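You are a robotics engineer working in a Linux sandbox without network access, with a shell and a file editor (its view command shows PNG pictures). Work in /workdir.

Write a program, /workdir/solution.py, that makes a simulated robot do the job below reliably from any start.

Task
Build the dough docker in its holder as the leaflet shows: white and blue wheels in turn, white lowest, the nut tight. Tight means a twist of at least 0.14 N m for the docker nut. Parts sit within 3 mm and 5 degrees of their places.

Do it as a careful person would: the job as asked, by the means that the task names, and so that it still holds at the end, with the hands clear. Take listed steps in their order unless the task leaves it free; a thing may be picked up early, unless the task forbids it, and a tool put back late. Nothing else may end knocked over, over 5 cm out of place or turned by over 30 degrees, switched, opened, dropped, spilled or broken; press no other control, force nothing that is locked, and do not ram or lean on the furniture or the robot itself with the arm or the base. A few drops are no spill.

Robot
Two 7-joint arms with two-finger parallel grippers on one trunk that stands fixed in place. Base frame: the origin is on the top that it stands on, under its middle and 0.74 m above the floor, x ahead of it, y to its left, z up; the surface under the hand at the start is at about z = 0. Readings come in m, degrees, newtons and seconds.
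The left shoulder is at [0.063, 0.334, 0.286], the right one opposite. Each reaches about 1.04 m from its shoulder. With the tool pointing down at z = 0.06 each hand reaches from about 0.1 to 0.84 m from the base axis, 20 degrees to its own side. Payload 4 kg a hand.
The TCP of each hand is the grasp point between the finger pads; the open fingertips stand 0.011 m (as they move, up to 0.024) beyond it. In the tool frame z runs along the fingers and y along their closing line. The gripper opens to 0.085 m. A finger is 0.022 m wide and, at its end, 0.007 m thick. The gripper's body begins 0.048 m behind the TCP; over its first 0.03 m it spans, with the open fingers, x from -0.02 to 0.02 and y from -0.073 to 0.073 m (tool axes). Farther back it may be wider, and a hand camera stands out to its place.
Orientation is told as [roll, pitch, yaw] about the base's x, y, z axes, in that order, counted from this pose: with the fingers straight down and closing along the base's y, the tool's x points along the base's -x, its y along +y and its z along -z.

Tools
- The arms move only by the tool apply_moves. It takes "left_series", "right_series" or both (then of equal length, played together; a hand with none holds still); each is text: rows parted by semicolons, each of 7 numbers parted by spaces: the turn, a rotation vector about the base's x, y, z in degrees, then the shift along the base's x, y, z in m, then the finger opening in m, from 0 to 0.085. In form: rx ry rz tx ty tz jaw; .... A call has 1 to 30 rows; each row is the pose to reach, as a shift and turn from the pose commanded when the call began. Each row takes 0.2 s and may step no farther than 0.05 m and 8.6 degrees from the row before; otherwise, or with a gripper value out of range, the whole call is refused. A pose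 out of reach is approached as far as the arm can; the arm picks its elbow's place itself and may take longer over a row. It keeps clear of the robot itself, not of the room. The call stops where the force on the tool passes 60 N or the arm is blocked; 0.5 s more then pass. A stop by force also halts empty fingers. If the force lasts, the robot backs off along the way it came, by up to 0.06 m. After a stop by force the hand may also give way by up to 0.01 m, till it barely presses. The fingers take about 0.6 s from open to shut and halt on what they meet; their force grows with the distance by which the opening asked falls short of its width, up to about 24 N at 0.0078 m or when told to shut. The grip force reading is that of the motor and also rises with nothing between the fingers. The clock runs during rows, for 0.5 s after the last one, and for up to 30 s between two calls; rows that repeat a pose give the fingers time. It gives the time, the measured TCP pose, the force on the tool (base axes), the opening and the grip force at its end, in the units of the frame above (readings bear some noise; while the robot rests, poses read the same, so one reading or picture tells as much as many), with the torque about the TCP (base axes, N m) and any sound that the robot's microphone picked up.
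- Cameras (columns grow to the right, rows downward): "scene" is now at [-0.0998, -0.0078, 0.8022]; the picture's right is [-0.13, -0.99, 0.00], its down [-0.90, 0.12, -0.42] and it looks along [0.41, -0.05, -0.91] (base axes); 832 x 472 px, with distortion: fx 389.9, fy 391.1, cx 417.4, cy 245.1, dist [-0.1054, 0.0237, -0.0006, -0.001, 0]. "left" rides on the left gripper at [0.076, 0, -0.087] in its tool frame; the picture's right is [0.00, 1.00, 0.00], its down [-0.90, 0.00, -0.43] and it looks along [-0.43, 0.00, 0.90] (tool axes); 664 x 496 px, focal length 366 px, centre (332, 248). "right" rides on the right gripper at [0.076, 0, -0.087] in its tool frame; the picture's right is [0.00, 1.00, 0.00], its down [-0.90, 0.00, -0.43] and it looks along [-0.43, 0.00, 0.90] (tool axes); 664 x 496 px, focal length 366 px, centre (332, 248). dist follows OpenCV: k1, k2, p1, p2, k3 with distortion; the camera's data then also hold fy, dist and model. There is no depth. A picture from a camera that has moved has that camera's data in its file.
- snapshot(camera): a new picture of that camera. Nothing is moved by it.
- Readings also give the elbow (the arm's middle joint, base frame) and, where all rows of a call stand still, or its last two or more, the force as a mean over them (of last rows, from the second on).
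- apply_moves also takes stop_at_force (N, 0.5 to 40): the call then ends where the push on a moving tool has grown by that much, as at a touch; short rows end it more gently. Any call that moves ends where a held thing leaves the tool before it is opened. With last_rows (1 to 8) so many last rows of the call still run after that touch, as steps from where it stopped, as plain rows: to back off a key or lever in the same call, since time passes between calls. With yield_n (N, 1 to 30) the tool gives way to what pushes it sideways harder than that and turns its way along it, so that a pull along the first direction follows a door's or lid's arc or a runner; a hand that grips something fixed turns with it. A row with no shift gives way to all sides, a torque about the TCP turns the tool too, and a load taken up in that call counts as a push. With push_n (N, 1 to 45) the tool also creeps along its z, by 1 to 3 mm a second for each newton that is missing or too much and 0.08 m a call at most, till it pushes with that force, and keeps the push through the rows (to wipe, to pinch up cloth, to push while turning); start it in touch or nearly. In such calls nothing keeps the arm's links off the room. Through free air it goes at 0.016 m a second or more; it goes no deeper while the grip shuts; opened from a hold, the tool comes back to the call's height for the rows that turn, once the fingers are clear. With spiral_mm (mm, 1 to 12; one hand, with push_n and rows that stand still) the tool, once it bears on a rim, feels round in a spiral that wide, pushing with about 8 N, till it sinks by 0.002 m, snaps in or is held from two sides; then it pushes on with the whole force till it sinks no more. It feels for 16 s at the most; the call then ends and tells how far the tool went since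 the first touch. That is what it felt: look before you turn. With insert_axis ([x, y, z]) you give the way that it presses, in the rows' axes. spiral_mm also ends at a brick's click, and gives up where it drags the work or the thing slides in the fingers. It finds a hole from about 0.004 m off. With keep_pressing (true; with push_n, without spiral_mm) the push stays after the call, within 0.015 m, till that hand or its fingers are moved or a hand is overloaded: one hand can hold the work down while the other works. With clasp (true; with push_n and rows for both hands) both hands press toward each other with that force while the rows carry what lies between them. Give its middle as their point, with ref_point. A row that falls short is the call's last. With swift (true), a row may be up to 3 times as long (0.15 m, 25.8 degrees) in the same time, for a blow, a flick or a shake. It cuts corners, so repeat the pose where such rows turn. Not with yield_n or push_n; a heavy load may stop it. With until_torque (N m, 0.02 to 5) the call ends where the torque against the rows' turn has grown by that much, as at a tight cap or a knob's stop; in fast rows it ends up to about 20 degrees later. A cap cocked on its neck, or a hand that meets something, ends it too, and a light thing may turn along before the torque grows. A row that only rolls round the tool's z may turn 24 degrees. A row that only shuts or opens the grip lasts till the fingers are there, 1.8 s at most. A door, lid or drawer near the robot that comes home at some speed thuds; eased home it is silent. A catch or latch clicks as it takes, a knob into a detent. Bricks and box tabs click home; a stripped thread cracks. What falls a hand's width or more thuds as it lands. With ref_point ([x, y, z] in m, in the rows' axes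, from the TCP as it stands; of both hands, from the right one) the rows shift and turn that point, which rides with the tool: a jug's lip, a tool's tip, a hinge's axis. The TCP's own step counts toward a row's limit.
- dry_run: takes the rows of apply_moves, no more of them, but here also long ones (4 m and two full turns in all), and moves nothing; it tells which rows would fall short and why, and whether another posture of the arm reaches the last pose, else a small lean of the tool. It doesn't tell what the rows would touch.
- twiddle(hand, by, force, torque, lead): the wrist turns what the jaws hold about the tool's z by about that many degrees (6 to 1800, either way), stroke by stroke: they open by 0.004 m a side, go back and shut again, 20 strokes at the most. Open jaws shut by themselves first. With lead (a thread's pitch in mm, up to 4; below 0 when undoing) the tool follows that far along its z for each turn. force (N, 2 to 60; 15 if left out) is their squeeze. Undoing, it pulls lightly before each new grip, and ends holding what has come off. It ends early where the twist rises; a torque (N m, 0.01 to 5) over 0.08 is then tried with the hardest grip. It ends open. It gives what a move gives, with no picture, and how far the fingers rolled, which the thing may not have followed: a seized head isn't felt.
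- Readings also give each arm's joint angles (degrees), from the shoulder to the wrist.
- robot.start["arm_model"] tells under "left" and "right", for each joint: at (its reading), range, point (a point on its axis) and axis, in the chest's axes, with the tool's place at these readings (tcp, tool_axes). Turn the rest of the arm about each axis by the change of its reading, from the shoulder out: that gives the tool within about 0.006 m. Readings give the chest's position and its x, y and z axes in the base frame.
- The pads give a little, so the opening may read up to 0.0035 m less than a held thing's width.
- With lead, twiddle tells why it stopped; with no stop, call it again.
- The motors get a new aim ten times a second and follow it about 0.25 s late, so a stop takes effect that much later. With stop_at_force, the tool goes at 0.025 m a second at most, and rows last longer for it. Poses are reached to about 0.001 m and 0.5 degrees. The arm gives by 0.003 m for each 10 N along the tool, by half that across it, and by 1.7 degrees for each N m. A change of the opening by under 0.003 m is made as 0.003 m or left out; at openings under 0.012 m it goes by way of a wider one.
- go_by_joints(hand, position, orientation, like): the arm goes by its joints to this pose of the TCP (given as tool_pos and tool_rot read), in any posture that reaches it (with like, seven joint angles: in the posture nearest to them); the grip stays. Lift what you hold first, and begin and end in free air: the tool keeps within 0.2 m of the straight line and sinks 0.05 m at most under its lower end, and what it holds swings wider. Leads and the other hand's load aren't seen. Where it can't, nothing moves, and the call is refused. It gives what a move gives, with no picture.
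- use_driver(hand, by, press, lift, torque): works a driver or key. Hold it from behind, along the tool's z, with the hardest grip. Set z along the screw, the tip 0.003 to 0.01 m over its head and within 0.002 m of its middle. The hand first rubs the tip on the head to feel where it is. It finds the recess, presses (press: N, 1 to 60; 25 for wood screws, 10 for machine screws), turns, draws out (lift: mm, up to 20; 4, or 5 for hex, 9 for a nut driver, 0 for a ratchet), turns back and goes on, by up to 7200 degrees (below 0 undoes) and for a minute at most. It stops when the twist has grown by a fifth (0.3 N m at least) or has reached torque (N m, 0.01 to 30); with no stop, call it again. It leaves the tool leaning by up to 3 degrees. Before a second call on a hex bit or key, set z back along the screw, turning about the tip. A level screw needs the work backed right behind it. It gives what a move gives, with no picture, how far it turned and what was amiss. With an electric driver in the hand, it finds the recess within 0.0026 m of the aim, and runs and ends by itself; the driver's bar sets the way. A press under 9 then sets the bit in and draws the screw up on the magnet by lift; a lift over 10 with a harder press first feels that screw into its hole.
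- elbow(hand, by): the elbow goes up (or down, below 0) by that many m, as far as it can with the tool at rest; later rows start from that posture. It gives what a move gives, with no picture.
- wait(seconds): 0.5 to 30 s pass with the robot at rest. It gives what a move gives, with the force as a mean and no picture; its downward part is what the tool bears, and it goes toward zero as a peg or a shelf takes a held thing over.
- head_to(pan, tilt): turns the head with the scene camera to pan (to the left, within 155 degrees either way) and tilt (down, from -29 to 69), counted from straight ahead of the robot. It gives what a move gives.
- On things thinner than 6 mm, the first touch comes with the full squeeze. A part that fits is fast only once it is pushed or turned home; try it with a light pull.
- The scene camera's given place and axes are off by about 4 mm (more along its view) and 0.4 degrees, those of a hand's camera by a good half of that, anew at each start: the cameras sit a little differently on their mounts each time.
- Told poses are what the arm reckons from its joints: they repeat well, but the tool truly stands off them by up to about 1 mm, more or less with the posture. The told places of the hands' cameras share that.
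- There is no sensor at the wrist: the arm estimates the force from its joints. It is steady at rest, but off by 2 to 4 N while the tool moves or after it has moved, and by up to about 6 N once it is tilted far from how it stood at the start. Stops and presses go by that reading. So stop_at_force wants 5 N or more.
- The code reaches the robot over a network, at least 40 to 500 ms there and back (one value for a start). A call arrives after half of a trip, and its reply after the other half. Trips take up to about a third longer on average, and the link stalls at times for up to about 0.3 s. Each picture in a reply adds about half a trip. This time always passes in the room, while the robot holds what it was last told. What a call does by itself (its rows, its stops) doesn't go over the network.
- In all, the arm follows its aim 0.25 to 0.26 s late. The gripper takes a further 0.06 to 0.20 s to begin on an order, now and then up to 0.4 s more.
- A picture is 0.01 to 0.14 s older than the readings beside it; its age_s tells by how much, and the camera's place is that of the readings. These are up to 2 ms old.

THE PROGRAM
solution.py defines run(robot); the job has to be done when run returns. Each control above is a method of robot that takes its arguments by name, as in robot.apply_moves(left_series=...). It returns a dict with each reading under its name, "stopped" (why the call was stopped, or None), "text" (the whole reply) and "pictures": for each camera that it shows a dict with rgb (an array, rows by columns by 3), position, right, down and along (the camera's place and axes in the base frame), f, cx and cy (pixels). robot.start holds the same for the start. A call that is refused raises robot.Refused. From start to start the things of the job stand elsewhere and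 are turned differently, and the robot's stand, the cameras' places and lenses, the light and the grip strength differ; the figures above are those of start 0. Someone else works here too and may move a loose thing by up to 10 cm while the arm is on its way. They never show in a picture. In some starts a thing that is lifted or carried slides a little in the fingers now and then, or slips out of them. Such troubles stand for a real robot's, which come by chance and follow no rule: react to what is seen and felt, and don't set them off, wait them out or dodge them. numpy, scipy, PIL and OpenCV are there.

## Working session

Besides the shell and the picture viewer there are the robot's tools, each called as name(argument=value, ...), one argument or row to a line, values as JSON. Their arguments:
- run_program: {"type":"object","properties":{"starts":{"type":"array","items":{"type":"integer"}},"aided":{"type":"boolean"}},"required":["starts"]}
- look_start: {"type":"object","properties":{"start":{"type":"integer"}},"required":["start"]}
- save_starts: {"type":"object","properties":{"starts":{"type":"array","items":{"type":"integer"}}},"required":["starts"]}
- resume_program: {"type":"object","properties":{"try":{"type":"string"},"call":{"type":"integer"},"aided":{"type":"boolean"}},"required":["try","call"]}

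Start 0 reads:
t: 0.0
left_tool_pos: [0.5411, -0.0517, 0.297]
left_tool_rot: [0.0, 0.0, 0.1]
left_contact_force: [0.0, 0.0, 0.0]
left_torque: [0.0, 0.0, 0.0]
left_finger_gap: 0.0851
left_gripper_force: 0.0
left_joint angles: [34.4, 46.3, -12.4, 39.2, 9.0, 95.2, 137.7]
left_elbow: [0.313, 0.1629, 0.5768]
right_tool_pos: [0.343, -0.3055, 0.3759]
right_tool_rot: [-0.1, 0.0, 0.1]
right_contact_force: [0.0, 0.0, 0.0]
right_torque: [0.0, 0.0, 0.0]
right_finger_gap: 0.0851
right_gripper_force: 0.1
right_joint angles: [94.7, -21.7, 63.7, 99.2, 19.4, 90.9, 147.6]
right_elbow: [0.0821, -0.4788, 0.679]
chest position: [0.0, 0.0001, 0.2858]
chest axes: [[1.0, 0.0004, 0.0], [-0.0004, 1.0, 0.0], [0.0, 0.0, 1.0]]
head pan, tilt: [-7.4, 65.4]
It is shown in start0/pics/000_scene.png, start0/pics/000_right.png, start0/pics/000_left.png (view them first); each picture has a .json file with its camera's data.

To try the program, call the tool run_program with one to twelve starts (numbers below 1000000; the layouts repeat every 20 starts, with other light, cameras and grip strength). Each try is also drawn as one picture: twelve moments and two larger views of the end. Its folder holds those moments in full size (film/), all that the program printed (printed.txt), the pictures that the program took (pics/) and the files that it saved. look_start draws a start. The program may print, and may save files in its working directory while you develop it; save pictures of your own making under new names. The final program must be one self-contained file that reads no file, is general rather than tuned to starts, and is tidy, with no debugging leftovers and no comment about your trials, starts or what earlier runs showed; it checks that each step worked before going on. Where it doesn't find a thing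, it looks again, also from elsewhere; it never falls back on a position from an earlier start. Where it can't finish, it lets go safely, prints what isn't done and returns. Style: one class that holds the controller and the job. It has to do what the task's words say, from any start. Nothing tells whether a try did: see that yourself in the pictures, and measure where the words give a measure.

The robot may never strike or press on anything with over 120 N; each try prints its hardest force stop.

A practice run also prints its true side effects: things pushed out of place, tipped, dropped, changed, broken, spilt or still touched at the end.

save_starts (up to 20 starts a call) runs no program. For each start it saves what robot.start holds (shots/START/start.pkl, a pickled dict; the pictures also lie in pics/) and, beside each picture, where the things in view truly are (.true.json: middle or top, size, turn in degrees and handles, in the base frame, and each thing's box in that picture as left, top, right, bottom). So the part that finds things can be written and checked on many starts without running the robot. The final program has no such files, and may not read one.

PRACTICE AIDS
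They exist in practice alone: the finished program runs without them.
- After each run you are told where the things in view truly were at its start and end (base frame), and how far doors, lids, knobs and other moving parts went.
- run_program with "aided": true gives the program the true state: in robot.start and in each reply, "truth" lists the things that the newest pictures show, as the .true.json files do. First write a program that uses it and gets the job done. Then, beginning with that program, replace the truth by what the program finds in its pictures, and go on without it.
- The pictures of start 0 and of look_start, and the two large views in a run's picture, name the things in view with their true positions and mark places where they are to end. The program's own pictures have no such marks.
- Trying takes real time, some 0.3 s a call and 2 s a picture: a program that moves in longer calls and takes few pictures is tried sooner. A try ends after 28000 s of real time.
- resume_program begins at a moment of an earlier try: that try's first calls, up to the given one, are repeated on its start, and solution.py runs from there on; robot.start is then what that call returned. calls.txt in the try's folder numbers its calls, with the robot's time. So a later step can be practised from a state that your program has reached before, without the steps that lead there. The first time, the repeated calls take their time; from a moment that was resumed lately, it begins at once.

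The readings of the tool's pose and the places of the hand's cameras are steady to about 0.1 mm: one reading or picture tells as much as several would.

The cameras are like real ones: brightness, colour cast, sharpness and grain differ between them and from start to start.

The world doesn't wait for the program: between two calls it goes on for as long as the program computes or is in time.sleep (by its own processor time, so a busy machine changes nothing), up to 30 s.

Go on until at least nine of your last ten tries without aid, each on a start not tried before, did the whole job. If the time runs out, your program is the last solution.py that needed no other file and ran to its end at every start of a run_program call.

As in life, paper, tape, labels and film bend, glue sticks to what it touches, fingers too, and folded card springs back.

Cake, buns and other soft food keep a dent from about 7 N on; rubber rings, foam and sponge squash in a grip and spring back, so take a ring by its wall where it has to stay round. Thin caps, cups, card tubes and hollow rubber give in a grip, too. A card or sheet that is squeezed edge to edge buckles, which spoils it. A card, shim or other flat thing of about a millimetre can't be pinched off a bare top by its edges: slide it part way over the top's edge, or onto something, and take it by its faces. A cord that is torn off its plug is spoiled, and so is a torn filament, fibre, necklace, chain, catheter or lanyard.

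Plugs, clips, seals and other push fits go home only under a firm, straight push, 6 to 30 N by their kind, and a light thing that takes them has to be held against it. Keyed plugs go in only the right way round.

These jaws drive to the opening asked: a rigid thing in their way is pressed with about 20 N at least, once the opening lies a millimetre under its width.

```bash
cd /workdir; ls -laR . | head -50; cat start0/pics/*.json; nproc; free -g
```

```text
.:
total 16
drwxr-xr-x  4 agent agent 4096 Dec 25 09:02 .
drwxr-xr-x 22 root  root  4096 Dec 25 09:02 ..
drwxr-xr-x  2 agent agent 4096 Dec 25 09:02 pics
drwxr-xr-x  3 agent agent 4096 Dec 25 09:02 start0

./pics:
total 8
drwxr-xr-x 2 agent agent 4096 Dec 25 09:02 .
drwxr-xr-x 4 agent agent 4096 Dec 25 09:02 ..

./start0:
total 12
drwxr-xr-x 3 agent agent 4096 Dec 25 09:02 .
drwxr-xr-x 4 agent agent 4096 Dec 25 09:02 ..
drwxr-xr-x 2 agent agent 4096 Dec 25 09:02 pics

./start0/pics:
total 1536
drwxr-xr-x 2 agent agent   4096 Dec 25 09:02 .
drwxr-xr-x 3 agent agent   4096 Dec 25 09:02 ..
-rw-r--r-- 1 agent agent    196 Jan  1  1970 000_left.json
-rw-r--r-- 1 agent agent 497363 Jan  1  1970 000_left.png
-rw-r--r-- 1 agent agent    194 Jan  1  1970 000_right.json
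-rw-r--r-- 1 agent agent 436512 Jan  1  1970 000_right.png
-rw-r--r-- 1 agent agent    280 Jan  1  1970 000_scene.json
-rw-r--r-- 1 agent agent 613914 Jan  1  1970 000_scene.png
{"position": [0.4647, -0.0527, 0.3842], "right": [-0.0006, 1.0, 0.0006], "down": [0.9026, 0.0003, 0.4304], "along": [0.4304, 0.0009, -0.9026], "f": 365.8, "cx": 332.0, "cy": 248.0, "age_s": 0.025}{"position": [0.2676, -0.3052, 0.4623], "right": [-0.0003, 1.0, -0.0022], "down": [0.9028, 0.0012, 0.43], "along": [0.43, -0.0019, -0.9028], "f": 365.8, "cx": 332.0, "cy": 248.0, "age_s": 0.043}{"position": [-0.0998, -0.0078, 0.8022], "right": [-0.1277, -0.9918, 0.0], "down": [-0.9019, 0.1162, -0.4161], "along": [0.4127, -0.0532, -0.9093], "f": 389.9, "cx": 417.4, "cy": 245.1, "fy": 391.1, "dist": [-0.1054, 0.0237, -0.0006, -0.001, 0], "model": "radial", "age_s": 0.021}2
               total        used        free      shared  buff/cache   available
Mem:               3           0           3           0           0           3
Swap:              0           0           0
```

View /workdir/start0/pics/000_scene.png

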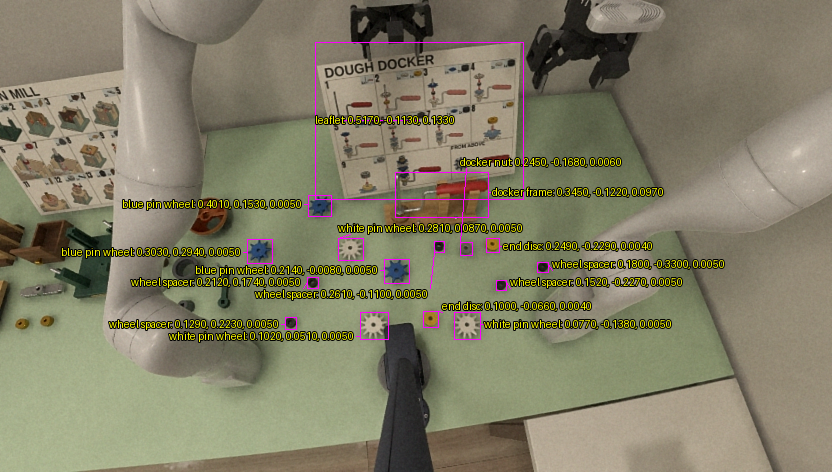

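View /workdir/start0/pics/000_left.png

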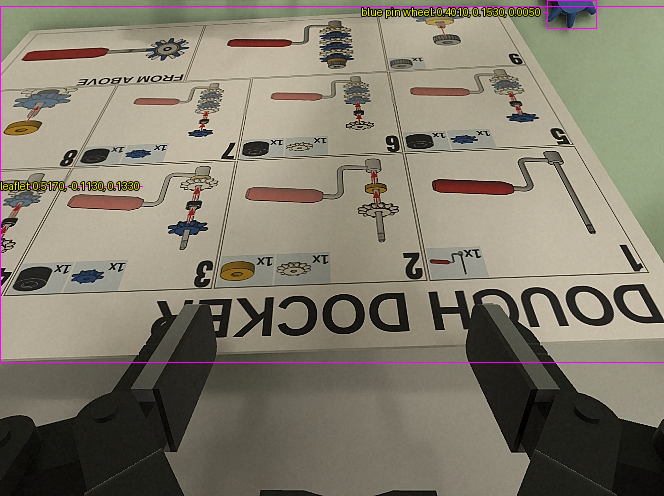

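View /workdir/start0/pics/000_right.png

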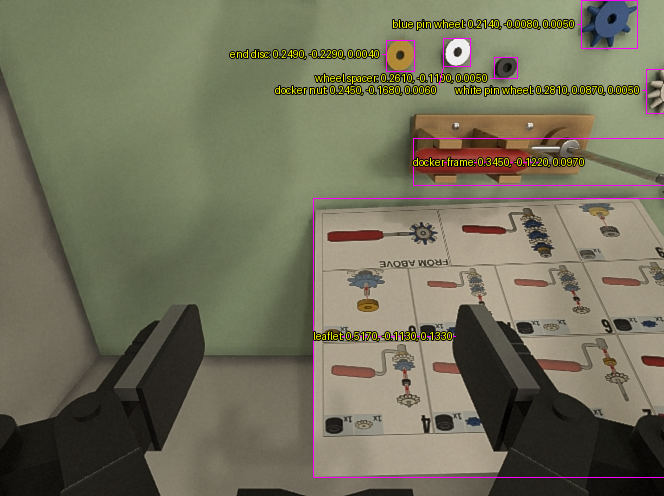

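save_starts(
  starts=[0,1,2,3,4,5,6,7,8,9,10,11,12,13,14,15,16,17,18,19],
)

```text
shots/0: start.pkl, pics/000_scene.true.json, pics/000_right.true.json, pics/000_left.true.json
shots/1: start.pkl, pics/000_scene.true.json, pics/000_right.true.json, pics/000_left.true.json
shots/2: start.pkl, pics/000_scene.true.json, pics/000_right.true.json, pics/000_left.true.json
shots/3: start.pkl, pics/000_scene.true.json, pics/000_right.true.json, pics/000_left.true.json
shots/4: start.pkl, pics/000_scene.true.json, pics/000_right.true.json, pics/000_left.true.json
shots/5: start.pkl, pics/000_scene.true.json, pics/000_right.true.json, pics/000_left.true.json
shots/6: start.pkl, pics/000_scene.true.json, pics/000_right.true.json, pics/000_left.true.json
shots/7: start.pkl, pics/000_scene.true.json, pics/000_right.true.json, pics/000_left.true.json
shots/8: start.pkl, pics/000_scene.true.json, pics/000_right.true.json, pics/000_left.true.json
shots/9: start.pkl, pics/000_scene.true.json, pics/000_right.true.json, pics/000_left.true.json
shots/10: start.pkl, pics/000_scene.true.json, pics/000_right.true.json, pics/000_left.true.json
shots/11: start.pkl, pics/000_scene.true.json, pics/000_right.true.json, pics/000_left.true.json
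shots/12: start.pkl, pics/000_scene.true.json, pics/000_right.true.json, pics/000_left.true.json
shots/13: start.pkl, pics/000_scene.true.json, pics/000_right.true.json, pics/000_left.true.json
shots/14: start.pkl, pics/000_scene.true.json, pics/000_right.true.json, pics/000_left.true.json
shots/15: start.pkl, pics/000_scene.true.json, pics/000_right.true.json, pics/000_left.true.json
shots/16: start.pkl, pics/000_scene.true.json, pics/000_right.true.json, pics/000_left.true.json
shots/17: start.pkl, pics/000_scene.true.json, pics/000_right.true.json, pics/000_left.true.json
shots/18: start.pkl, pics/000_scene.true.json, pics/000_right.true.json, pics/000_left.true.json
shots/19: start.pkl, pics/000_scene.true.json, pics/000_right.true.json, pics/000_left.true.json
```

```bash
cd /workdir; ls shots/0 shots/0/pics; cat shots/0/pics/000_scene.true.json; echo; python3 -c "
import pickle
s=pickle.load(open('shots/0/start.pkl','rb'))
for k,v in s.items():
    if k=='pictures':
        for c,p in v.items(): print(c,{a:(b if a!='rgb' else b.shape) for a,b in p.items()})
    else: print(k,repr(v))
"; python3 -c "import cv2,scipy,numpy,sys;print(cv2.__version__,scipy.__version__,numpy.__version__,sys.version)"; pip list 2>/dev/null
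```

```text
shots/0:
pics
start.pkl

shots/0/pics:
000_left.json
000_left.png
000_left.true.json
000_right.json
000_right.png
000_right.true.json
000_scene.json
000_scene.png
000_scene.true.json
{"time_s": 0.0, "things": [{"name": "end disc", "centre": [0.1, -0.066, 0.004], "size": [0.03, 0.029, 0.008], "yaw": 96.0, "tilt": 0, "foot_top_z": [0.0, 0.008], "box": [423, 311, 438, 327]}, {"name": "white pin wheel", "centre": [0.077, -0.138, 0.005], "size": [0.056, 0.056, 0.01], "yaw": 7.0, "tilt": 0, "foot_top_z": [0.0, 0.01], "box": [454, 312, 480, 339]}, {"name": "wheel spacer", "centre": [0.129, 0.223, 0.005], "size": [0.021, 0.02, 0.01], "yaw": 146.0, "tilt": 0, "foot_top_z": [0.0, 0.01], "box": [285, 317, 296, 329]}, {"name": "blue pin wheel", "centre": [0.214, -0.008, 0.005], "size": [0.056, 0.056, 0.01], "yaw": 22.0, "tilt": 0, "foot_top_z": [0.0, 0.01], "box": [384, 259, 409, 283]}, {"name": "wheel spacer", "centre": [0.212, 0.174, 0.005], "size": [0.021, 0.02, 0.01], "yaw": -40.0, "tilt": 0, "foot_top_z": [0.0, 0.01], "box": [307, 277, 318, 288]}, {"name": "white pin wheel", "centre": [0.102, 0.051, 0.005], "size": [0.056, 0.056, 0.01], "yaw": -53.0, "tilt": 0, "foot_top_z": [0.0, 0.01], "box": [360, 312, 388, 339]}, {"name": "wheel spacer", "centre": [0.152, -0.227, 0.005], "size": [0.021, 0.02, 0.01], "yaw": 66.0, "tilt": 0, "foot_top_z": [0.0, 0.01], "box": [496, 280, 506, 290]}, {"name": "blue pin wheel", "centre": [0.303, 0.294, 0.005], "size": [0.056, 0.056, 0.01], "yaw": 2.0, "tilt": 0, "foot_top_z": [0.0, 0.01], "box": [247, 239, 272, 263]}, {"name": "wheel spacer", "centre": [0.18, -0.33, 0.005], "size": [0.021, 0.02, 0.01], "yaw": -123.0, "tilt": 0, "foot_top_z": [0.0, 0.01], "box": [537, 262, 548, 272]}, {"name": "white pin wheel", "centre": [0.281, 0.087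, 0.005], "size": [0.056, 0.056, 0.01], "yaw": 20.0, "tilt": 0, "foot_top_z": [0.0, 0.01], "box": [338, 238, 363, 260]}, {"name": "wheel spacer", "centre": [0.261, -0.11, 0.005], "size": [0.021, 0.02, 0.01], "yaw": 88.0, "tilt": 0, "foot_top_z": [0.0, 0.01], "box": [434, 241, 444, 252]}, {"name": "blue pin wheel", "centre": [0.401, 0.153, 0.005], "size": [0.056, 0.056, 0.01], "yaw": 98.0, "tilt": 0, "foot_top_z": [0.0, 0.01], "box": [308, 195, 331, 216]}, {"name": "end disc", "centre": [0.249, -0.229, 0.004], "size": [0.03, 0.029, 0.008], "yaw": -179.0, "tilt": 0, "foot_top_z": [0.0, 0.008], "box": [486, 238, 499, 252]}, {"name": "docker nut", "centre": [0.245, -0.168, 0.006], "size": [0.027, 0.026, 0.012], "yaw": -177.0, "tilt": 0, "foot_top_z": [0.0, 0.012], "box": [460, 242, 472, 255]}, {"name": "leaflet", "centre": [0.517, -0.113, 0.133], "size": [0.42, 0.193, 0.265], "yaw": -88.0, "tilt": 0, "foot_top_z": [0.0, 0.265], "box": [315, 42, 523, 199]}, {"name": "docker frame", "centre": [0.345, -0.122, 0.097], "size": [0.201, 0.025, 0.165], "yaw": -90.0, "tilt": 0, "foot_top_z": [0.014, 0.179], "box": [395, 172, 488, 217]}]}
stopped None
text 't: 0.0\nleft_tool_pos: [0.5411, -0.0517, 0.297]\nleft_tool_rot: [0.0, 0.0, 0.1]\nleft_contact_force: [0.0, 0.0, 0.0]\nleft_torque: [0.0, 0.0, 0.0]\nleft_finger_gap: 0.0851\nleft_gripper_force: 0.0\nleft_joint angles: [34.4, 46.3, -12.4, 39.2, 9.0, 95.2, 137.7]\nleft_elbow: [0.313, 0.1629, 0.5768]\nright_tool_pos: [0.343, -0.3055, 0.3759]\nright_tool_rot: [-0.1, 0.0, 0.1]\nright_contact_force: [0.0, 0.0, 0.0]\nright_torque: [0.0, 0.0, 0.0]\nright_finger_gap: 0.0851\nright_gripper_force: 0.1\nright_joint angles: [94.7, -21.7, 63.7, 99.2, 19.4, 90.9, 147.6]\nright_elbow: [0.0821, -0.4788, 0.679]\nchest position: [0.0, 0.0001, 0.2858]\nchest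 axes: [[1.0, 0.0004, 0.0], [-0.0004, 1.0, 0.0], [0.0, 0.0, 1.0]]\nhead pan, tilt: [-7.4, 65.4]'
t 0.0
left_tool_pos [0.5411, -0.0517, 0.297]
left_tool_rot [0.0, 0.0, 0.1]
left_contact_force [0.0, 0.0, 0.0]
left_torque [0.0, 0.0, 0.0]
left_finger_gap 0.0851
left_gripper_force 0.0
left_joint angles [34.4, 46.3, -12.4, 39.2, 9.0, 95.2, 137.7]
left_elbow [0.313, 0.1629, 0.5768]
right_tool_pos [0.343, -0.3055, 0.3759]
right_tool_rot [-0.1, 0.0, 0.1]
right_contact_force [0.0, 0.0, 0.0]
right_torque [0.0, 0.0, 0.0]
right_finger_gap 0.0851
right_gripper_force 0.1
right_joint angles [94.7, -21.7, 63.7, 99.2, 19.4, 90.9, 147.6]
right_elbow [0.0821, -0.4788, 0.679]
chest position [0.0, 0.0001, 0.2858]
chest axes [[1.0, 0.0004, 0.0], [-0.0004, 1.0, 0.0], [0.0, 0.0, 1.0]]
head pan, tilt [-7.4, 65.4]
scene {'position': array([-0.0998, -0.0078,  0.8022]), 'right': array([-0.1277, -0.9918,  0.    ]), 'down': array([-0.9019,  0.1162, -0.4161]), 'along': array([ 0.4127, -0.0532, -0.9093]), 'f': 389.9, 'cx': 417.4, 'cy': 245.1, 'fy': 391.1, 'dist': array([-0.1054,  0.0237, -0.0006, -0.001 ,  0.    ]), 'model': 'radial', 'age_s': 0.021, 'rgb': (472, 832, 3)}
right {'position': array([ 0.2676, -0.3052,  0.4623]), 'right': array([-3.0e-04,  1.0e+00, -2.2e-03]), 'down': array([0.9028, 0.0012, 0.43  ]), 'along': array([ 0.43  , -0.0019, -0.9028]), 'f': 365.8, 'cx': 332.0, 'cy': 248.0, 'age_s': 0.043, 'rgb': (496, 664, 3)}
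left {'position': array([ 0.4647, -0.0527,  0.3842]), 'right': array([-6.e-04,  1.e+00,  6.e-04]), 'down': array([9.026e-01, 3.000e-04, 4.304e-01]), 'along': array([ 4.304e-01,  9.000e-04, -9.026e-01]), 'f': 365.8, 'cx': 332.0, 'cy': 248.0, 'age_s': 0.025, 'rgb': (496, 664, 3)}
arm_model {'left': {'at': [34.38, 46.32, -12.42, 39.15, 9.01, 95.16, 137.75], 'range': [[-175.0, 175.0], [-126.0, 126.0], [-175.0, 175.0], [2.0, 145.0], [-175.0, 175.0], [-117.0, 117.0], [-175.0, 175.0]], 'point': [[0.06, 0.33, -0.1283], [0.063, 0.3344, 0.0], [0.1922, 0.2538, 0.1453], [0.3135, 0.1633, 0.2916], [0.463, 0.0192, 0.3113], [0.541, -0.0518, 0.3207], [0.5409, -0.0519, 0.1533]], 'axis': [[0.0, 0.0, -1.0], [0.5646, 0.8254, 0.0], [0.5969, -0.4084, 0.6906], [0.674, 0.7222, -0.1556], [0.7377, -0.6692, 0.0896], [0.6718, 0.7407, 0.0003], [-0.0001, 0.0005, -1.0]], 'slides': [False, False, False, False, False, False, False], 'tcp': [0.5409, -0.0518, 0.0112], 'tool_axes': [[-1.0, -0.0007, 0.0001], [-0.0007, 1.0, 0.0005], [-0.0001, 0.0005, -1.0]]}, 'right': {'at': [94.74, -21.71, 63.7, 99.15, 19.44, 90.9, 147.57], 'range': [[-175.0, 175.0], [-126.0, 126.0], [-175.0, 175.0], [2.0, 145.0], [-175.0, 175.0], [-117.0, 117.0], [-175.0, 175.0]], 'point': [[0.06, -0.33, -0.1283], [0.0654, -0.3296, 0.0], [0.0781, -0.4066, 0.1955], [0.0813, -0.4791, 0.3931], [0.2539, -0.3622, 0.3981], [0.3432, -0.3052, 0.3996], [0.343, -0.3053, 0.2321]], 'axis': [[0.0, 0.0, 1.0], [-0.9966, -0.0826, 0.0], [-0.0306, 0.3687, -0.9291], [-0.5103, 0.7935, 0.3316], [-0.8437, -0.5367, -0.014], [-0.5367, 0.8437, -0.0012], [0.0008, 0.0019, 1.0]], 'slides': [False, False, False, False, False, False, False], 'tcp': [0.3428, -0.3056, 0.0901], 'tool_axes': [[-1.0, -0.0006, 0.0008], [-0.0006, 1.0, -0.0019], [-0.0008, -0.0019, -1.0]]}}
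4.12.0 1.16.1 2.3.5 3.13.15 (main, Aug  5 2026, 12:25:43) [GCC 15.3.0]
```

```bash
cd /workdir; cat > tools_layout.py <<'E'
import json,pickle,numpy as np
for s in range(20):
    st=pickle.load(open(f'shots/{s}/start.pkl','rb'))
    T={}
    th=json.load(open(f'shots/{s}/pics/000_scene.true.json'))['things']
    print('==',s,st['left_tool_pos'],st['left_tool_rot'],st['right_tool_pos'],st['right_tool_rot'],st['head pan, tilt'],st['chest position'],np.round(st['pictures']['scene']['position'],3), len(th))
    for t in sorted(th,key=lambda t:t['name']):
        if t['name'] in('leaflet','docker frame'): print('   ',t['name'],t['centre'],t['size'],t['yaw'],t['tilt'],t['foot_top_z'])
    print('   ',' | '.join(f"{t['name'][:7]} {t['centre'][0]:.2f},{t['centre'][1]:.2f},{t['centre'][2]:.3f}" for t in sorted(th,key=lambda t:t['name']) if t['name'] not in('leaflet','docker frame')))
E
python3 tools_layout.py
python3 - <<'E'
from PIL import Image
for k in range(0,20,4):
    im=Image.new('RGB',(1664,944))
    for i in range(4):
        im.paste(Image.open(f'/workdir/shots/{k+i}/pics/000_scene.png'),((i%2)*832,(i//2)*472))
    im.save(f'/workdir/pics/m{k}.png')
E
```

```text
== 0 [0.5411, -0.0517, 0.297] [0.0, 0.0, 0.1] [0.343, -0.3055, 0.3759] [-0.1, 0.0, 0.1] [-7.4, 65.4] [0.0, 0.0001, 0.2858] [-0.1   -0.008  0.802] 16
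    docker frame [0.345, -0.122, 0.097] [0.201, 0.025, 0.165] -90.0 0 [0.014, 0.179]
    leaflet [0.517, -0.113, 0.133] [0.42, 0.193, 0.265] -88.0 0 [0.0, 0.265]
    blue pi 0.21,-0.01,0.005 | blue pi 0.30,0.29,0.005 | blue pi 0.40,0.15,0.005 | docker  0.24,-0.17,0.006 | end dis 0.10,-0.07,0.004 | end dis 0.25,-0.23,0.004 | wheel s 0.13,0.22,0.005 | wheel s 0.21,0.17,0.005 | wheel s 0.15,-0.23,0.005 | wheel s 0.18,-0.33,0.005 | wheel s 0.26,-0.11,0.005 | white p 0.08,-0.14,0.005 | white p 0.10,0.05,0.005 | white p 0.28,0.09,0.005
== 1 [0.4835, 0.2493, 0.3388] [0.0, -0.1, 0.1] [0.3488, -0.1412, 0.4139] [-0.1, 0.0, 0.1] [16.2, 59.4] [0.0, -0.0, 0.2857] [-0.095  0.019  0.809] 16
    docker frame [0.395, -0.072, 0.097] [0.201, 0.025, 0.165] -90.0 0 [0.014, 0.179]
    blue pi 0.33,0.16,0.005 | blue pi 0.40,0.28,0.005 | blue pi 0.49,0.30,0.005 | copper  0.44,0.46,0.022 | docker  0.31,-0.17,0.006 | end dis 0.24,0.03,0.004 | end dis 0.17,0.03,0.004 | wheel s 0.41,0.21,0.005 | wheel s 0.26,-0.17,0.005 | wheel s 0.23,-0.12,0.005 | wheel s 0.29,0.02,0.005 | wheel s 0.42,-0.21,0.005 | white p 0.31,0.25,0.005 | white p 0.47,0.05,0.005 | white p 0.44,0.14,0.005
== 2 [0.3651, 0.091, 0.3927] [0.0, -0.1, 0.1] [0.3823, -0.2578, 0.3537] [0.0, -0.2, -0.3] [-14.2, 66.8] [-0.0, -0.0003, 0.2858] [-0.103 -0.014  0.801] 16
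    docker frame [0.345, -0.122, 0.097] [0.201, 0.025, 0.165] -90.0 0 [0.014, 0.179]
    leaflet [0.564, -0.052, 0.133] [0.42, 0.193, 0.265] -90.0 0 [0.0, 0.265]
    blue pi 0.22,-0.04,0.005 | blue pi 0.02,0.16,0.005 | blue pi 0.28,0.10,0.005 | docker  0.36,-0.33,0.006 | end dis 0.23,-0.12,0.004 | end dis 0.42,-0.01,0.004 | wheel s 0.26,-0.21,0.005 | wheel s 0.41,-0.17,0.005 | wheel s 0.18,-0.22,0.005 | wheel s 0.43,-0.28,0.005 | wheel s 0.10,-0.20,0.005 | white p 0.27,-0.30,0.005 | white p 0.37,0.07,0.005 | white p 0.20,0.26,0.005
== 3 [0.3718, -0.0618, 0.4272] [0.0, 0.0, 0.2] [0.3561, -0.4844, 0.4] [0.0, 0.2, 0.2] [-11.8, 61.3] [-0.0001, 0.0001, 0.2856] [-0.096 -0.014  0.807] 16
    docker frame [0.345, -0.222, 0.097] [0.201, 0.025, 0.165] -90.0 0 [0.014, 0.179]
    leaflet [0.564, -0.152, 0.133] [0.42, 0.193, 0.265] -90.0 0 [0.0, 0.265]
    blue pi 0.41,-0.14,0.005 | blue pi 0.10,0.17,0.005 | blue pi 0.40,0.15,0.005 | docker  0.37,-0.43,0.006 | end dis 0.12,-0.08,0.004 | end dis 0.22,-0.36,0.004 | wheel s 0.08,-0.20,0.005 | wheel s 0.24,-0.19,0.005 | wheel s 0.28,-0.31,0.005 | wheel s 0.16,-0.24,0.005 | wheel s 0.24,-0.06,0.005 | white p 0.30,0.01,0.005 | white p 0.26,0.12,0.005 | white p 0.40,0.06,0.005
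== 4 [0.5383, 0.0743, 0.3466] [0.0, 0.0, 0.0] [0.4571, -0.2949, 0.3245] [0.0, -0.1, 0.1] [19.1, 62.6] [-0.0002, -0.0002, 0.286] [-0.099  0.021  0.805] 16
    docker frame [0.395, -0.072, 0.097] [0.201, 0.025, 0.165] -90.0 0 [0.014, 0.179]
    leaflet [0.62, 0.011, 0.133] [0.42, 0.193, 0.265] -91.0 0 [0.0, 0.265]
    blue pi 0.27,-0.03,0.005 | blue pi 0.14,0.20,0.005 | blue pi 0.36,0.28,0.005 | docker  0.34,-0.21,0.006 | end dis 0.16,-0.13,0.004 | end dis 0.26,0.16,0.004 | wheel s 0.49,0.04,0.005 | wheel s 0.46,-0.04,0.005 | wheel s 0.32,-0.27,0.005 | wheel s 0.23,-0.19,0.005 | wheel s 0.22,-0.26,0.005 | white p 0.36,0.14,0.005 | white p 0.47,0.12,0.005 | white p 0.28,-0.12,0.005
== 5 [0.3225, 0.1936, 0.4189] [0.0, 0.0, 0.1] [0.4373, -0.1437, 0.3336] [0.0, -0.1, 0.2] [15.6, 63.8] [-0.0001, -0.0001, 0.2859] [-0.1    0.017  0.804] 16
    docker frame [0.395, 0.028, 0.097] [0.201, 0.025, 0.165] -90.0 0 [0.014, 0.179]
    leaflet [0.614, 0.098, 0.133] [0.42, 0.193, 0.265] -90.0 0 [0.0, 0.265]
    blue pi 0.46,0.10,0.005 | blue pi 0.47,0.40,0.005 | blue pi 0.46,0.28,0.005 | docker  0.34,0.14,0.006 | end dis 0.25,-0.00,0.004 | end dis 0.11,-0.02,0.004 | wheel s 0.31,-0.07,0.005 | wheel s 0.26,0.42,0.005 | wheel s 0.28,-0.21,0.005 | wheel s 0.21,0.15,0.005 | wheel s 0.19,0.03,0.005 | white p 0.36,0.37,0.005 | white p 0.31,0.27,0.005 | white p 0.21,0.28,0.005
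== 6 [0.3474, 0.1446, 0.3944] [-0.1, -0.2, 0.0] [0.4262, -0.1733, 0.3624] [0.0, 0.0, 0.0] [-24.6, 68.8] [0.0002, -0.0, 0.2858] [-0.109 -0.024  0.799] 16
    docker frame [0.295, -0.122, 0.097] [0.201, 0.025, 0.165] -90.0 0 [0.014, 0.179]
    leaflet [0.518, -0.037, 0.133] [0.42, 0.193, 0.265] -89.0 0 [0.0, 0.265]
    blue pi 0.25,0.10,0.005 | blue pi 0.12,0.14,0.005 | blue pi 0.20,-0.03,0.005 | docker  0.19,-0.14,0.006 | end dis 0.36,-0.27,0.004 | end dis 0.09,0.04,0.004 | wheel s 0.03,0.11,0.005 | wheel s 0.19,0.08,0.005 | wheel s 0.25,0.04,0.005 | wheel s 0.31,0.04,0.005 | wheel s 0.14,-0.28,0.005 | white p 0.11,-0.19,0.005 | white p 0.36,-0.02,0.005 | white p 0.29,0.25,0.005
== 7 [0.3652, 0.0898, 0.3605] [0.0, 0.0, 0.0] [0.356, -0.2915, 0.365] [0.0, 0.0, 0.0] [-19.2, 68.2] [-0.0, -0.0, 0.2858] [-0.106 -0.019  0.799] 16
    docker frame [0.345, -0.172, 0.097] [0.201, 0.025, 0.165] -90.0 0 [0.014, 0.179]
    leaflet [0.562, -0.197, 0.133] [0.42, 0.193, 0.265] -87.0 0 [0.0, 0.265]
    blue pi 0.23,0.19,0.005 | blue pi 0.49,0.19,0.005 | blue pi 0.47,0.08,0.005 | docker  0.26,-0.25,0.006 | end dis 0.17,-0.36,0.004 | end dis 0.24,-0.01,0.004 | wheel s 0.33,-0.37,0.005 | wheel s 0.15,0.09,0.005 | wheel s 0.29,-0.09,0.005 | wheel s 0.20,-0.19,0.005 | wheel s 0.26,-0.34,0.005 | white p 0.11,-0.07,0.005 | white p 0.36,0.03,0.005 | white p 0.06,0.14,0.005
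== 8 [0.3584, 0.1146, 0.3772] [0.1, 0.1, 0.0] [0.4027, -0.2229, 0.3441] [0.1, 0.0, 0.0] [2.6, 66.1] [-0.0, 0.0001, 0.2858] [-0.1    0.003  0.802] 16
    docker frame [0.345, -0.122, 0.097] [0.201, 0.025, 0.165] -90.0 0 [0.014, 0.179]
    leaflet [0.572, -0.125, 0.133] [0.42, 0.193, 0.265] -90.0 0 [0.0, 0.265]
    blue pi 0.22,0.22,0.005 | blue pi 0.07,0.11,0.005 | blue pi 0.40,0.24,0.005 | docker  0.19,-0.23,0.006 | end dis 0.30,0.14,0.004 | end dis 0.09,-0.20,0.004 | wheel s 0.40,0.02,0.005 | wheel s 0.21,-0.37,0.005 | wheel s 0.27,-0.01,0.005 | wheel s 0.11,-0.12,0.005 | wheel s 0.41,-0.11,0.005 | white p 0.15,-0.04,0.005 | white p 0.21,0.09,0.005 | white p 0.23,-0.14,0.005
== 9 [0.4127, 0.203, 0.3889] [0.0, 0.0, 0.1] [0.3642, -0.0933, 0.3994] [0.1, -0.1, 0.0] [7.9, 67.4] [-0.0, 0.0, 0.2859] [-0.102  0.008  0.8  ] 16
    docker frame [0.345, -0.022, 0.097] [0.201, 0.025, 0.165] -90.0 0 [0.014, 0.179]
    leaflet [0.565, 0.066, 0.133] [0.42, 0.193, 0.265] -88.0 0 [0.0, 0.265]
    blue pi 0.17,-0.02,0.005 | blue pi 0.17,0.36,0.005 | blue pi 0.47,0.33,0.005 | docker  0.15,0.15,0.006 | end dis 0.11,-0.10,0.004 | end dis 0.41,0.22,0.004 | wheel s 0.00,0.15,0.005 | wheel s 0.25,0.06,0.005 | wheel s 0.43,-0.15,0.005 | wheel s 0.36,0.15,0.005 | wheel s 0.25,-0.16,0.005 | white p 0.19,0.24,0.005 | white p 0.33,0.31,0.005 | white p 0.28,0.21,0.005
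== 10 [0.4558, 0.0622, 0.4216] [0.0, 0.0, 0.0] [0.3416, -0.3084, 0.4046] [0.1, 0.0, -0.1] [-9.3, 65.2] [-0.0, -0.0, 0.2859] [-0.1   -0.01   0.802] 16
    docker frame [0.395, -0.072, 0.097] [0.201, 0.025, 0.165] -90.0 0 [0.014, 0.179]
    leaflet [0.614, -0.002, 0.133] [0.42, 0.193, 0.265] -90.0 0 [0.0, 0.265]
    blue pi 0.34,0.15,0.005 | blue pi 0.15,0.22,0.005 | blue pi 0.47,0.32,0.005 | docker  0.27,-0.08,0.006 | end dis 0.32,-0.37,0.004 | end dis 0.47,-0.09,0.004 | wheel s 0.29,-0.13,0.005 | wheel s 0.49,-0.15,0.005 | wheel s 0.29,-0.19,0.005 | wheel s 0.25,-0.32,0.005 | wheel s 0.32,-0.01,0.005 | white p 0.18,-0.02,0.005 | white p 0.44,0.14,0.005 | white p 0.19,-0.11,0.005
== 11 [0.5435, -0.0045, 0.3492] [0.0, 0.0, 0.1] [0.4054, -0.5613, 0.3202] [0.0, 0.0, 0.1] [-0.9, 68.8] [0.0, 0.0002, 0.2859] [-0.104 -0.001  0.799] 16
    docker frame [0.345, -0.222, 0.097] [0.201, 0.025, 0.165] -90.0 0 [0.014, 0.179]
    leaflet [0.555, -0.193, 0.133] [0.42, 0.193, 0.265] -93.0 0 [0.0, 0.265]
    blue pi 0.27,-0.11,0.005 | blue pi 0.23,0.15,0.005 | blue pi 0.39,0.12,0.005 | docker  0.25,-0.20,0.006 | end dis 0.41,-0.07,0.004 | end dis 0.27,-0.36,0.004 | wheel s 0.19,-0.42,0.005 | wheel s 0.41,-0.12,0.005 | wheel s 0.28,-0.29,0.005 | wheel s 0.30,-0.43,0.005 | wheel s 0.10,-0.16,0.005 | white p 0.13,0.16,0.005 | white p 0.38,0.01,0.005 | white p 0.28,0.00,0.005
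== 12 [0.5379, 0.0741, 0.3321] [0.0, 0.0, 0.0] [0.3016, -0.226, 0.4073] [-0.1, 0.0, -0.1] [4.7, 66.5] [-0.0, -0.0003, 0.2858] [-0.101  0.005  0.801] 16
    docker frame [0.395, -0.072, 0.097] [0.201, 0.025, 0.165] -90.0 0 [0.014, 0.179]
    leaflet [0.614, -0.002, 0.133] [0.42, 0.193, 0.265] -90.0 0 [0.0, 0.265]
    blue pi 0.47,-0.04,0.005 | blue pi 0.16,0.10,0.005 | blue pi 0.47,0.27,0.005 | docker  0.23,0.01,0.006 | end dis 0.47,-0.11,0.004 | end dis 0.24,-0.22,0.004 | wheel s 0.45,0.13,0.005 | wheel s 0.25,-0.06,0.005 | wheel s 0.19,-0.11,0.005 | wheel s 0.41,-0.24,0.005 | wheel s 0.33,-0.19,0.005 | white p 0.18,0.30,0.005 | white p 0.30,0.20,0.005 | white p 0.35,0.11,0.005
== 13 [0.516, 0.3561, 0.3186] [0.0, 0.0, 0.0] [0.3528, -0.1301, 0.3806] [0.0, -0.1, 0.1] [4.4, 65.3] [0.0, 0.0, 0.2857] [-0.099  0.005  0.802] 16
    docker frame [0.395, 0.028, 0.097] [0.201, 0.025, 0.165] -90.0 0 [0.014, 0.179]
    blue pi 0.34,0.26,0.005 | blue pi 0.27,0.01,0.005 | blue pi 0.46,0.41,0.005 | copper  0.44,0.56,0.022 | docker  0.12,-0.05,0.006 | end dis 0.28,-0.21,0.004 | end dis 0.32,0.09,0.004 | wheel s 0.48,0.16,0.005 | wheel s 0.34,0.02,0.005 | wheel s 0.41,-0.12,0.005 | wheel s 0.22,0.14,0.005 | wheel s 0.34,0.19,0.005 | white p 0.09,0.18,0.005 | white p 0.47,0.08,0.005 | white p 0.47,0.24,0.005
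== 14 [0.3827, 0.2548, 0.3394] [0.1, -0.1, 0.0] [0.3658, -0.0881, 0.3398] [0.0, 0.0, 0.0] [21.6, 64.5] [0.0, 0.0001, 0.2857] [-0.102  0.023  0.803] 16
    docker frame [0.345, -0.022, 0.097] [0.201, 0.025, 0.165] -90.0 0 [0.014, 0.179]
    leaflet [0.566, 0.05, 0.133] [0.42, 0.193, 0.265] -89.0 0 [0.0, 0.265]
    blue pi 0.36,0.21,0.005 | blue pi 0.18,0.40,0.005 | blue pi 0.41,0.12,0.005 | docker  0.23,-0.12,0.006 | end dis 0.18,0.24,0.004 | end dis 0.21,0.05,0.004 | wheel s 0.14,0.18,0.005 | wheel s 0.19,0.30,0.005 | wheel s 0.07,-0.21,0.005 | wheel s 0.26,0.17,0.005 | wheel s 0.26,0.06,0.005 | white p 0.16,-0.11,0.005 | white p 0.36,0.34,0.005 | white p 0.14,-0.00,0.005
== 15 [0.4022, 0.3657, 0.4097] [0.0, -0.1, 0.1] [0.3762, -0.0017, 0.3504] [0.0, 0.0, 0.0] [34.6, 68.8] [-0.0001, 0.0, 0.2858] [-0.114  0.032  0.799] 15
    docker frame [0.345, 0.078, 0.097] [0.201, 0.025, 0.165] -90.0 0 [0.014, 0.179]
    leaflet [0.559, 0.155, 0.133] [0.42, 0.193, 0.265] -89.0 0 [0.0, 0.265]
    blue pi 0.27,0.29,0.005 | blue pi 0.37,0.41,0.005 | docker  0.17,0.07,0.006 | end dis 0.42,0.21,0.004 | end dis 0.35,-0.14,0.004 | wheel s 0.42,0.10,0.005 | wheel s 0.09,-0.05,0.005 | wheel s 0.25,-0.05,0.005 | wheel s 0.17,-0.14,0.005 | wheel s 0.22,0.03,0.005 | white p 0.16,0.30,0.005 | white p 0.19,0.41,0.005 | white p 0.26,0.20,0.005
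== 16 [0.3668, 0.0813, 0.3512] [0.0, -0.1, -0.1] [0.3529, -0.2954, 0.4036] [0.0, 0.0, 0.1] [-3.8, 64.5] [-0.0, -0.0, 0.2858] [-0.098 -0.004  0.803] 16
    docker frame [0.395, -0.172, 0.097] [0.201, 0.025, 0.165] -90.0 0 [0.014, 0.179]
    leaflet [0.621, -0.103, 0.133] [0.42, 0.193, 0.265] -90.0 0 [0.0, 0.265]
    blue pi 0.53,0.21,0.005 | blue pi 0.11,0.10,0.005 | blue pi 0.47,-0.06,0.005 | docker  0.31,-0.20,0.006 | end dis 0.24,-0.22,0.004 | end dis 0.26,-0.12,0.004 | wheel s 0.48,-0.15,0.005 | wheel s 0.14,-0.05,0.005 | wheel s 0.18,-0.18,0.005 | wheel s 0.30,-0.26,0.005 | wheel s 0.31,-0.05,0.005 | white p 0.36,0.14,0.005 | white p 0.46,0.09,0.005 | white p 0.25,0.10,0.005
== 17 [0.3677, 0.0796, 0.4009] [0.0, 0.0, 0.1] [0.4619, -0.2869, 0.3293] [0.0, -0.1, 0.0] [16.5, 68.8] [0.0001, 0.0002, 0.2858] [-0.106  0.016  0.799] 16
    docker frame [0.395, -0.072, 0.097] [0.201, 0.025, 0.165] -90.0 0 [0.014, 0.179]
    leaflet [0.557, -0.106, 0.133] [0.42, 0.193, 0.265] -91.0 0 [0.0, 0.265]
    blue pi 0.28,0.26,0.005 | blue pi 0.09,0.21,0.005 | blue pi 0.52,0.20,0.005 | docker  0.27,-0.09,0.006 | end dis 0.27,-0.22,0.004 | end dis 0.21,-0.28,0.004 | wheel s 0.22,-0.19,0.005 | wheel s 0.44,0.26,0.005 | wheel s 0.31,-0.14,0.005 | wheel s 0.32,0.08,0.005 | wheel s 0.35,-0.29,0.005 | white p 0.13,-0.14,0.005 | white p 0.23,0.13,0.005 | white p 0.32,0.16,0.005
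== 18 [0.5365, 0.0863, 0.3282] [0.0, 0.0, 0.0] [0.457, -0.2928, 0.3295] [0.1, -0.1, 0.0] [17.3, 68.8] [0.0001, -0.0, 0.2857] [-0.106  0.017  0.799] 16
    docker frame [0.295, -0.122, 0.097] [0.201, 0.025, 0.165] -90.0 0 [0.014, 0.179]
    leaflet [0.516, -0.046, 0.133] [0.42, 0.193, 0.265] -90.0 0 [0.0, 0.265]
    blue pi 0.29,0.18,0.005 | blue pi 0.08,0.21,0.005 | blue pi 0.08,-0.05,0.005 | docker  0.31,-0.29,0.006 | end dis 0.17,-0.07,0.004 | end dis 0.14,-0.27,0.004 | wheel s 0.23,-0.05,0.005 | wheel s 0.15,-0.12,0.005 | wheel s 0.14,-0.18,0.005 | wheel s 0.38,-0.11,0.005 | wheel s 0.23,-0.32,0.005 | white p 0.12,0.06,0.005 | white p 0.33,0.10,0.005 | white p 0.21,0.12,0.005
== 19 [0.4535, 0.0761, 0.3603] [0.0, 0.0, 0.0] [0.3136, -0.2082, 0.4164] [0.0, 0.0, 0.0] [-7.3, 66.7] [-0.0, -0.0001, 0.2857] [-0.102 -0.008  0.801] 16
    docker frame [0.345, -0.072, 0.097] [0.201, 0.025, 0.165] -90.0 0 [0.014, 0.179]
    leaflet [0.558, -0.003, 0.133] [0.42, 0.193, 0.265] -89.0 0 [0.0, 0.265]
    blue pi 0.30,0.27,0.005 | blue pi 0.25,0.14,0.005 | blue pi 0.44,0.29,0.005 | docker  0.15,0.02,0.006 | end dis 0.20,-0.20,0.004 | end dis 0.13,-0.29,0.004 | wheel s 0.28,0.06,0.005 | wheel s 0.09,-0.15,0.005 | wheel s 0.14,-0.16,0.005 | wheel s 0.23,0.04,0.005 | wheel s 0.27,-0.24,0.005 | white p 0.26,-0.12,0.005 | white p 0.39,0.15,0.005 | white p 0.12,0.21,0.005
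```

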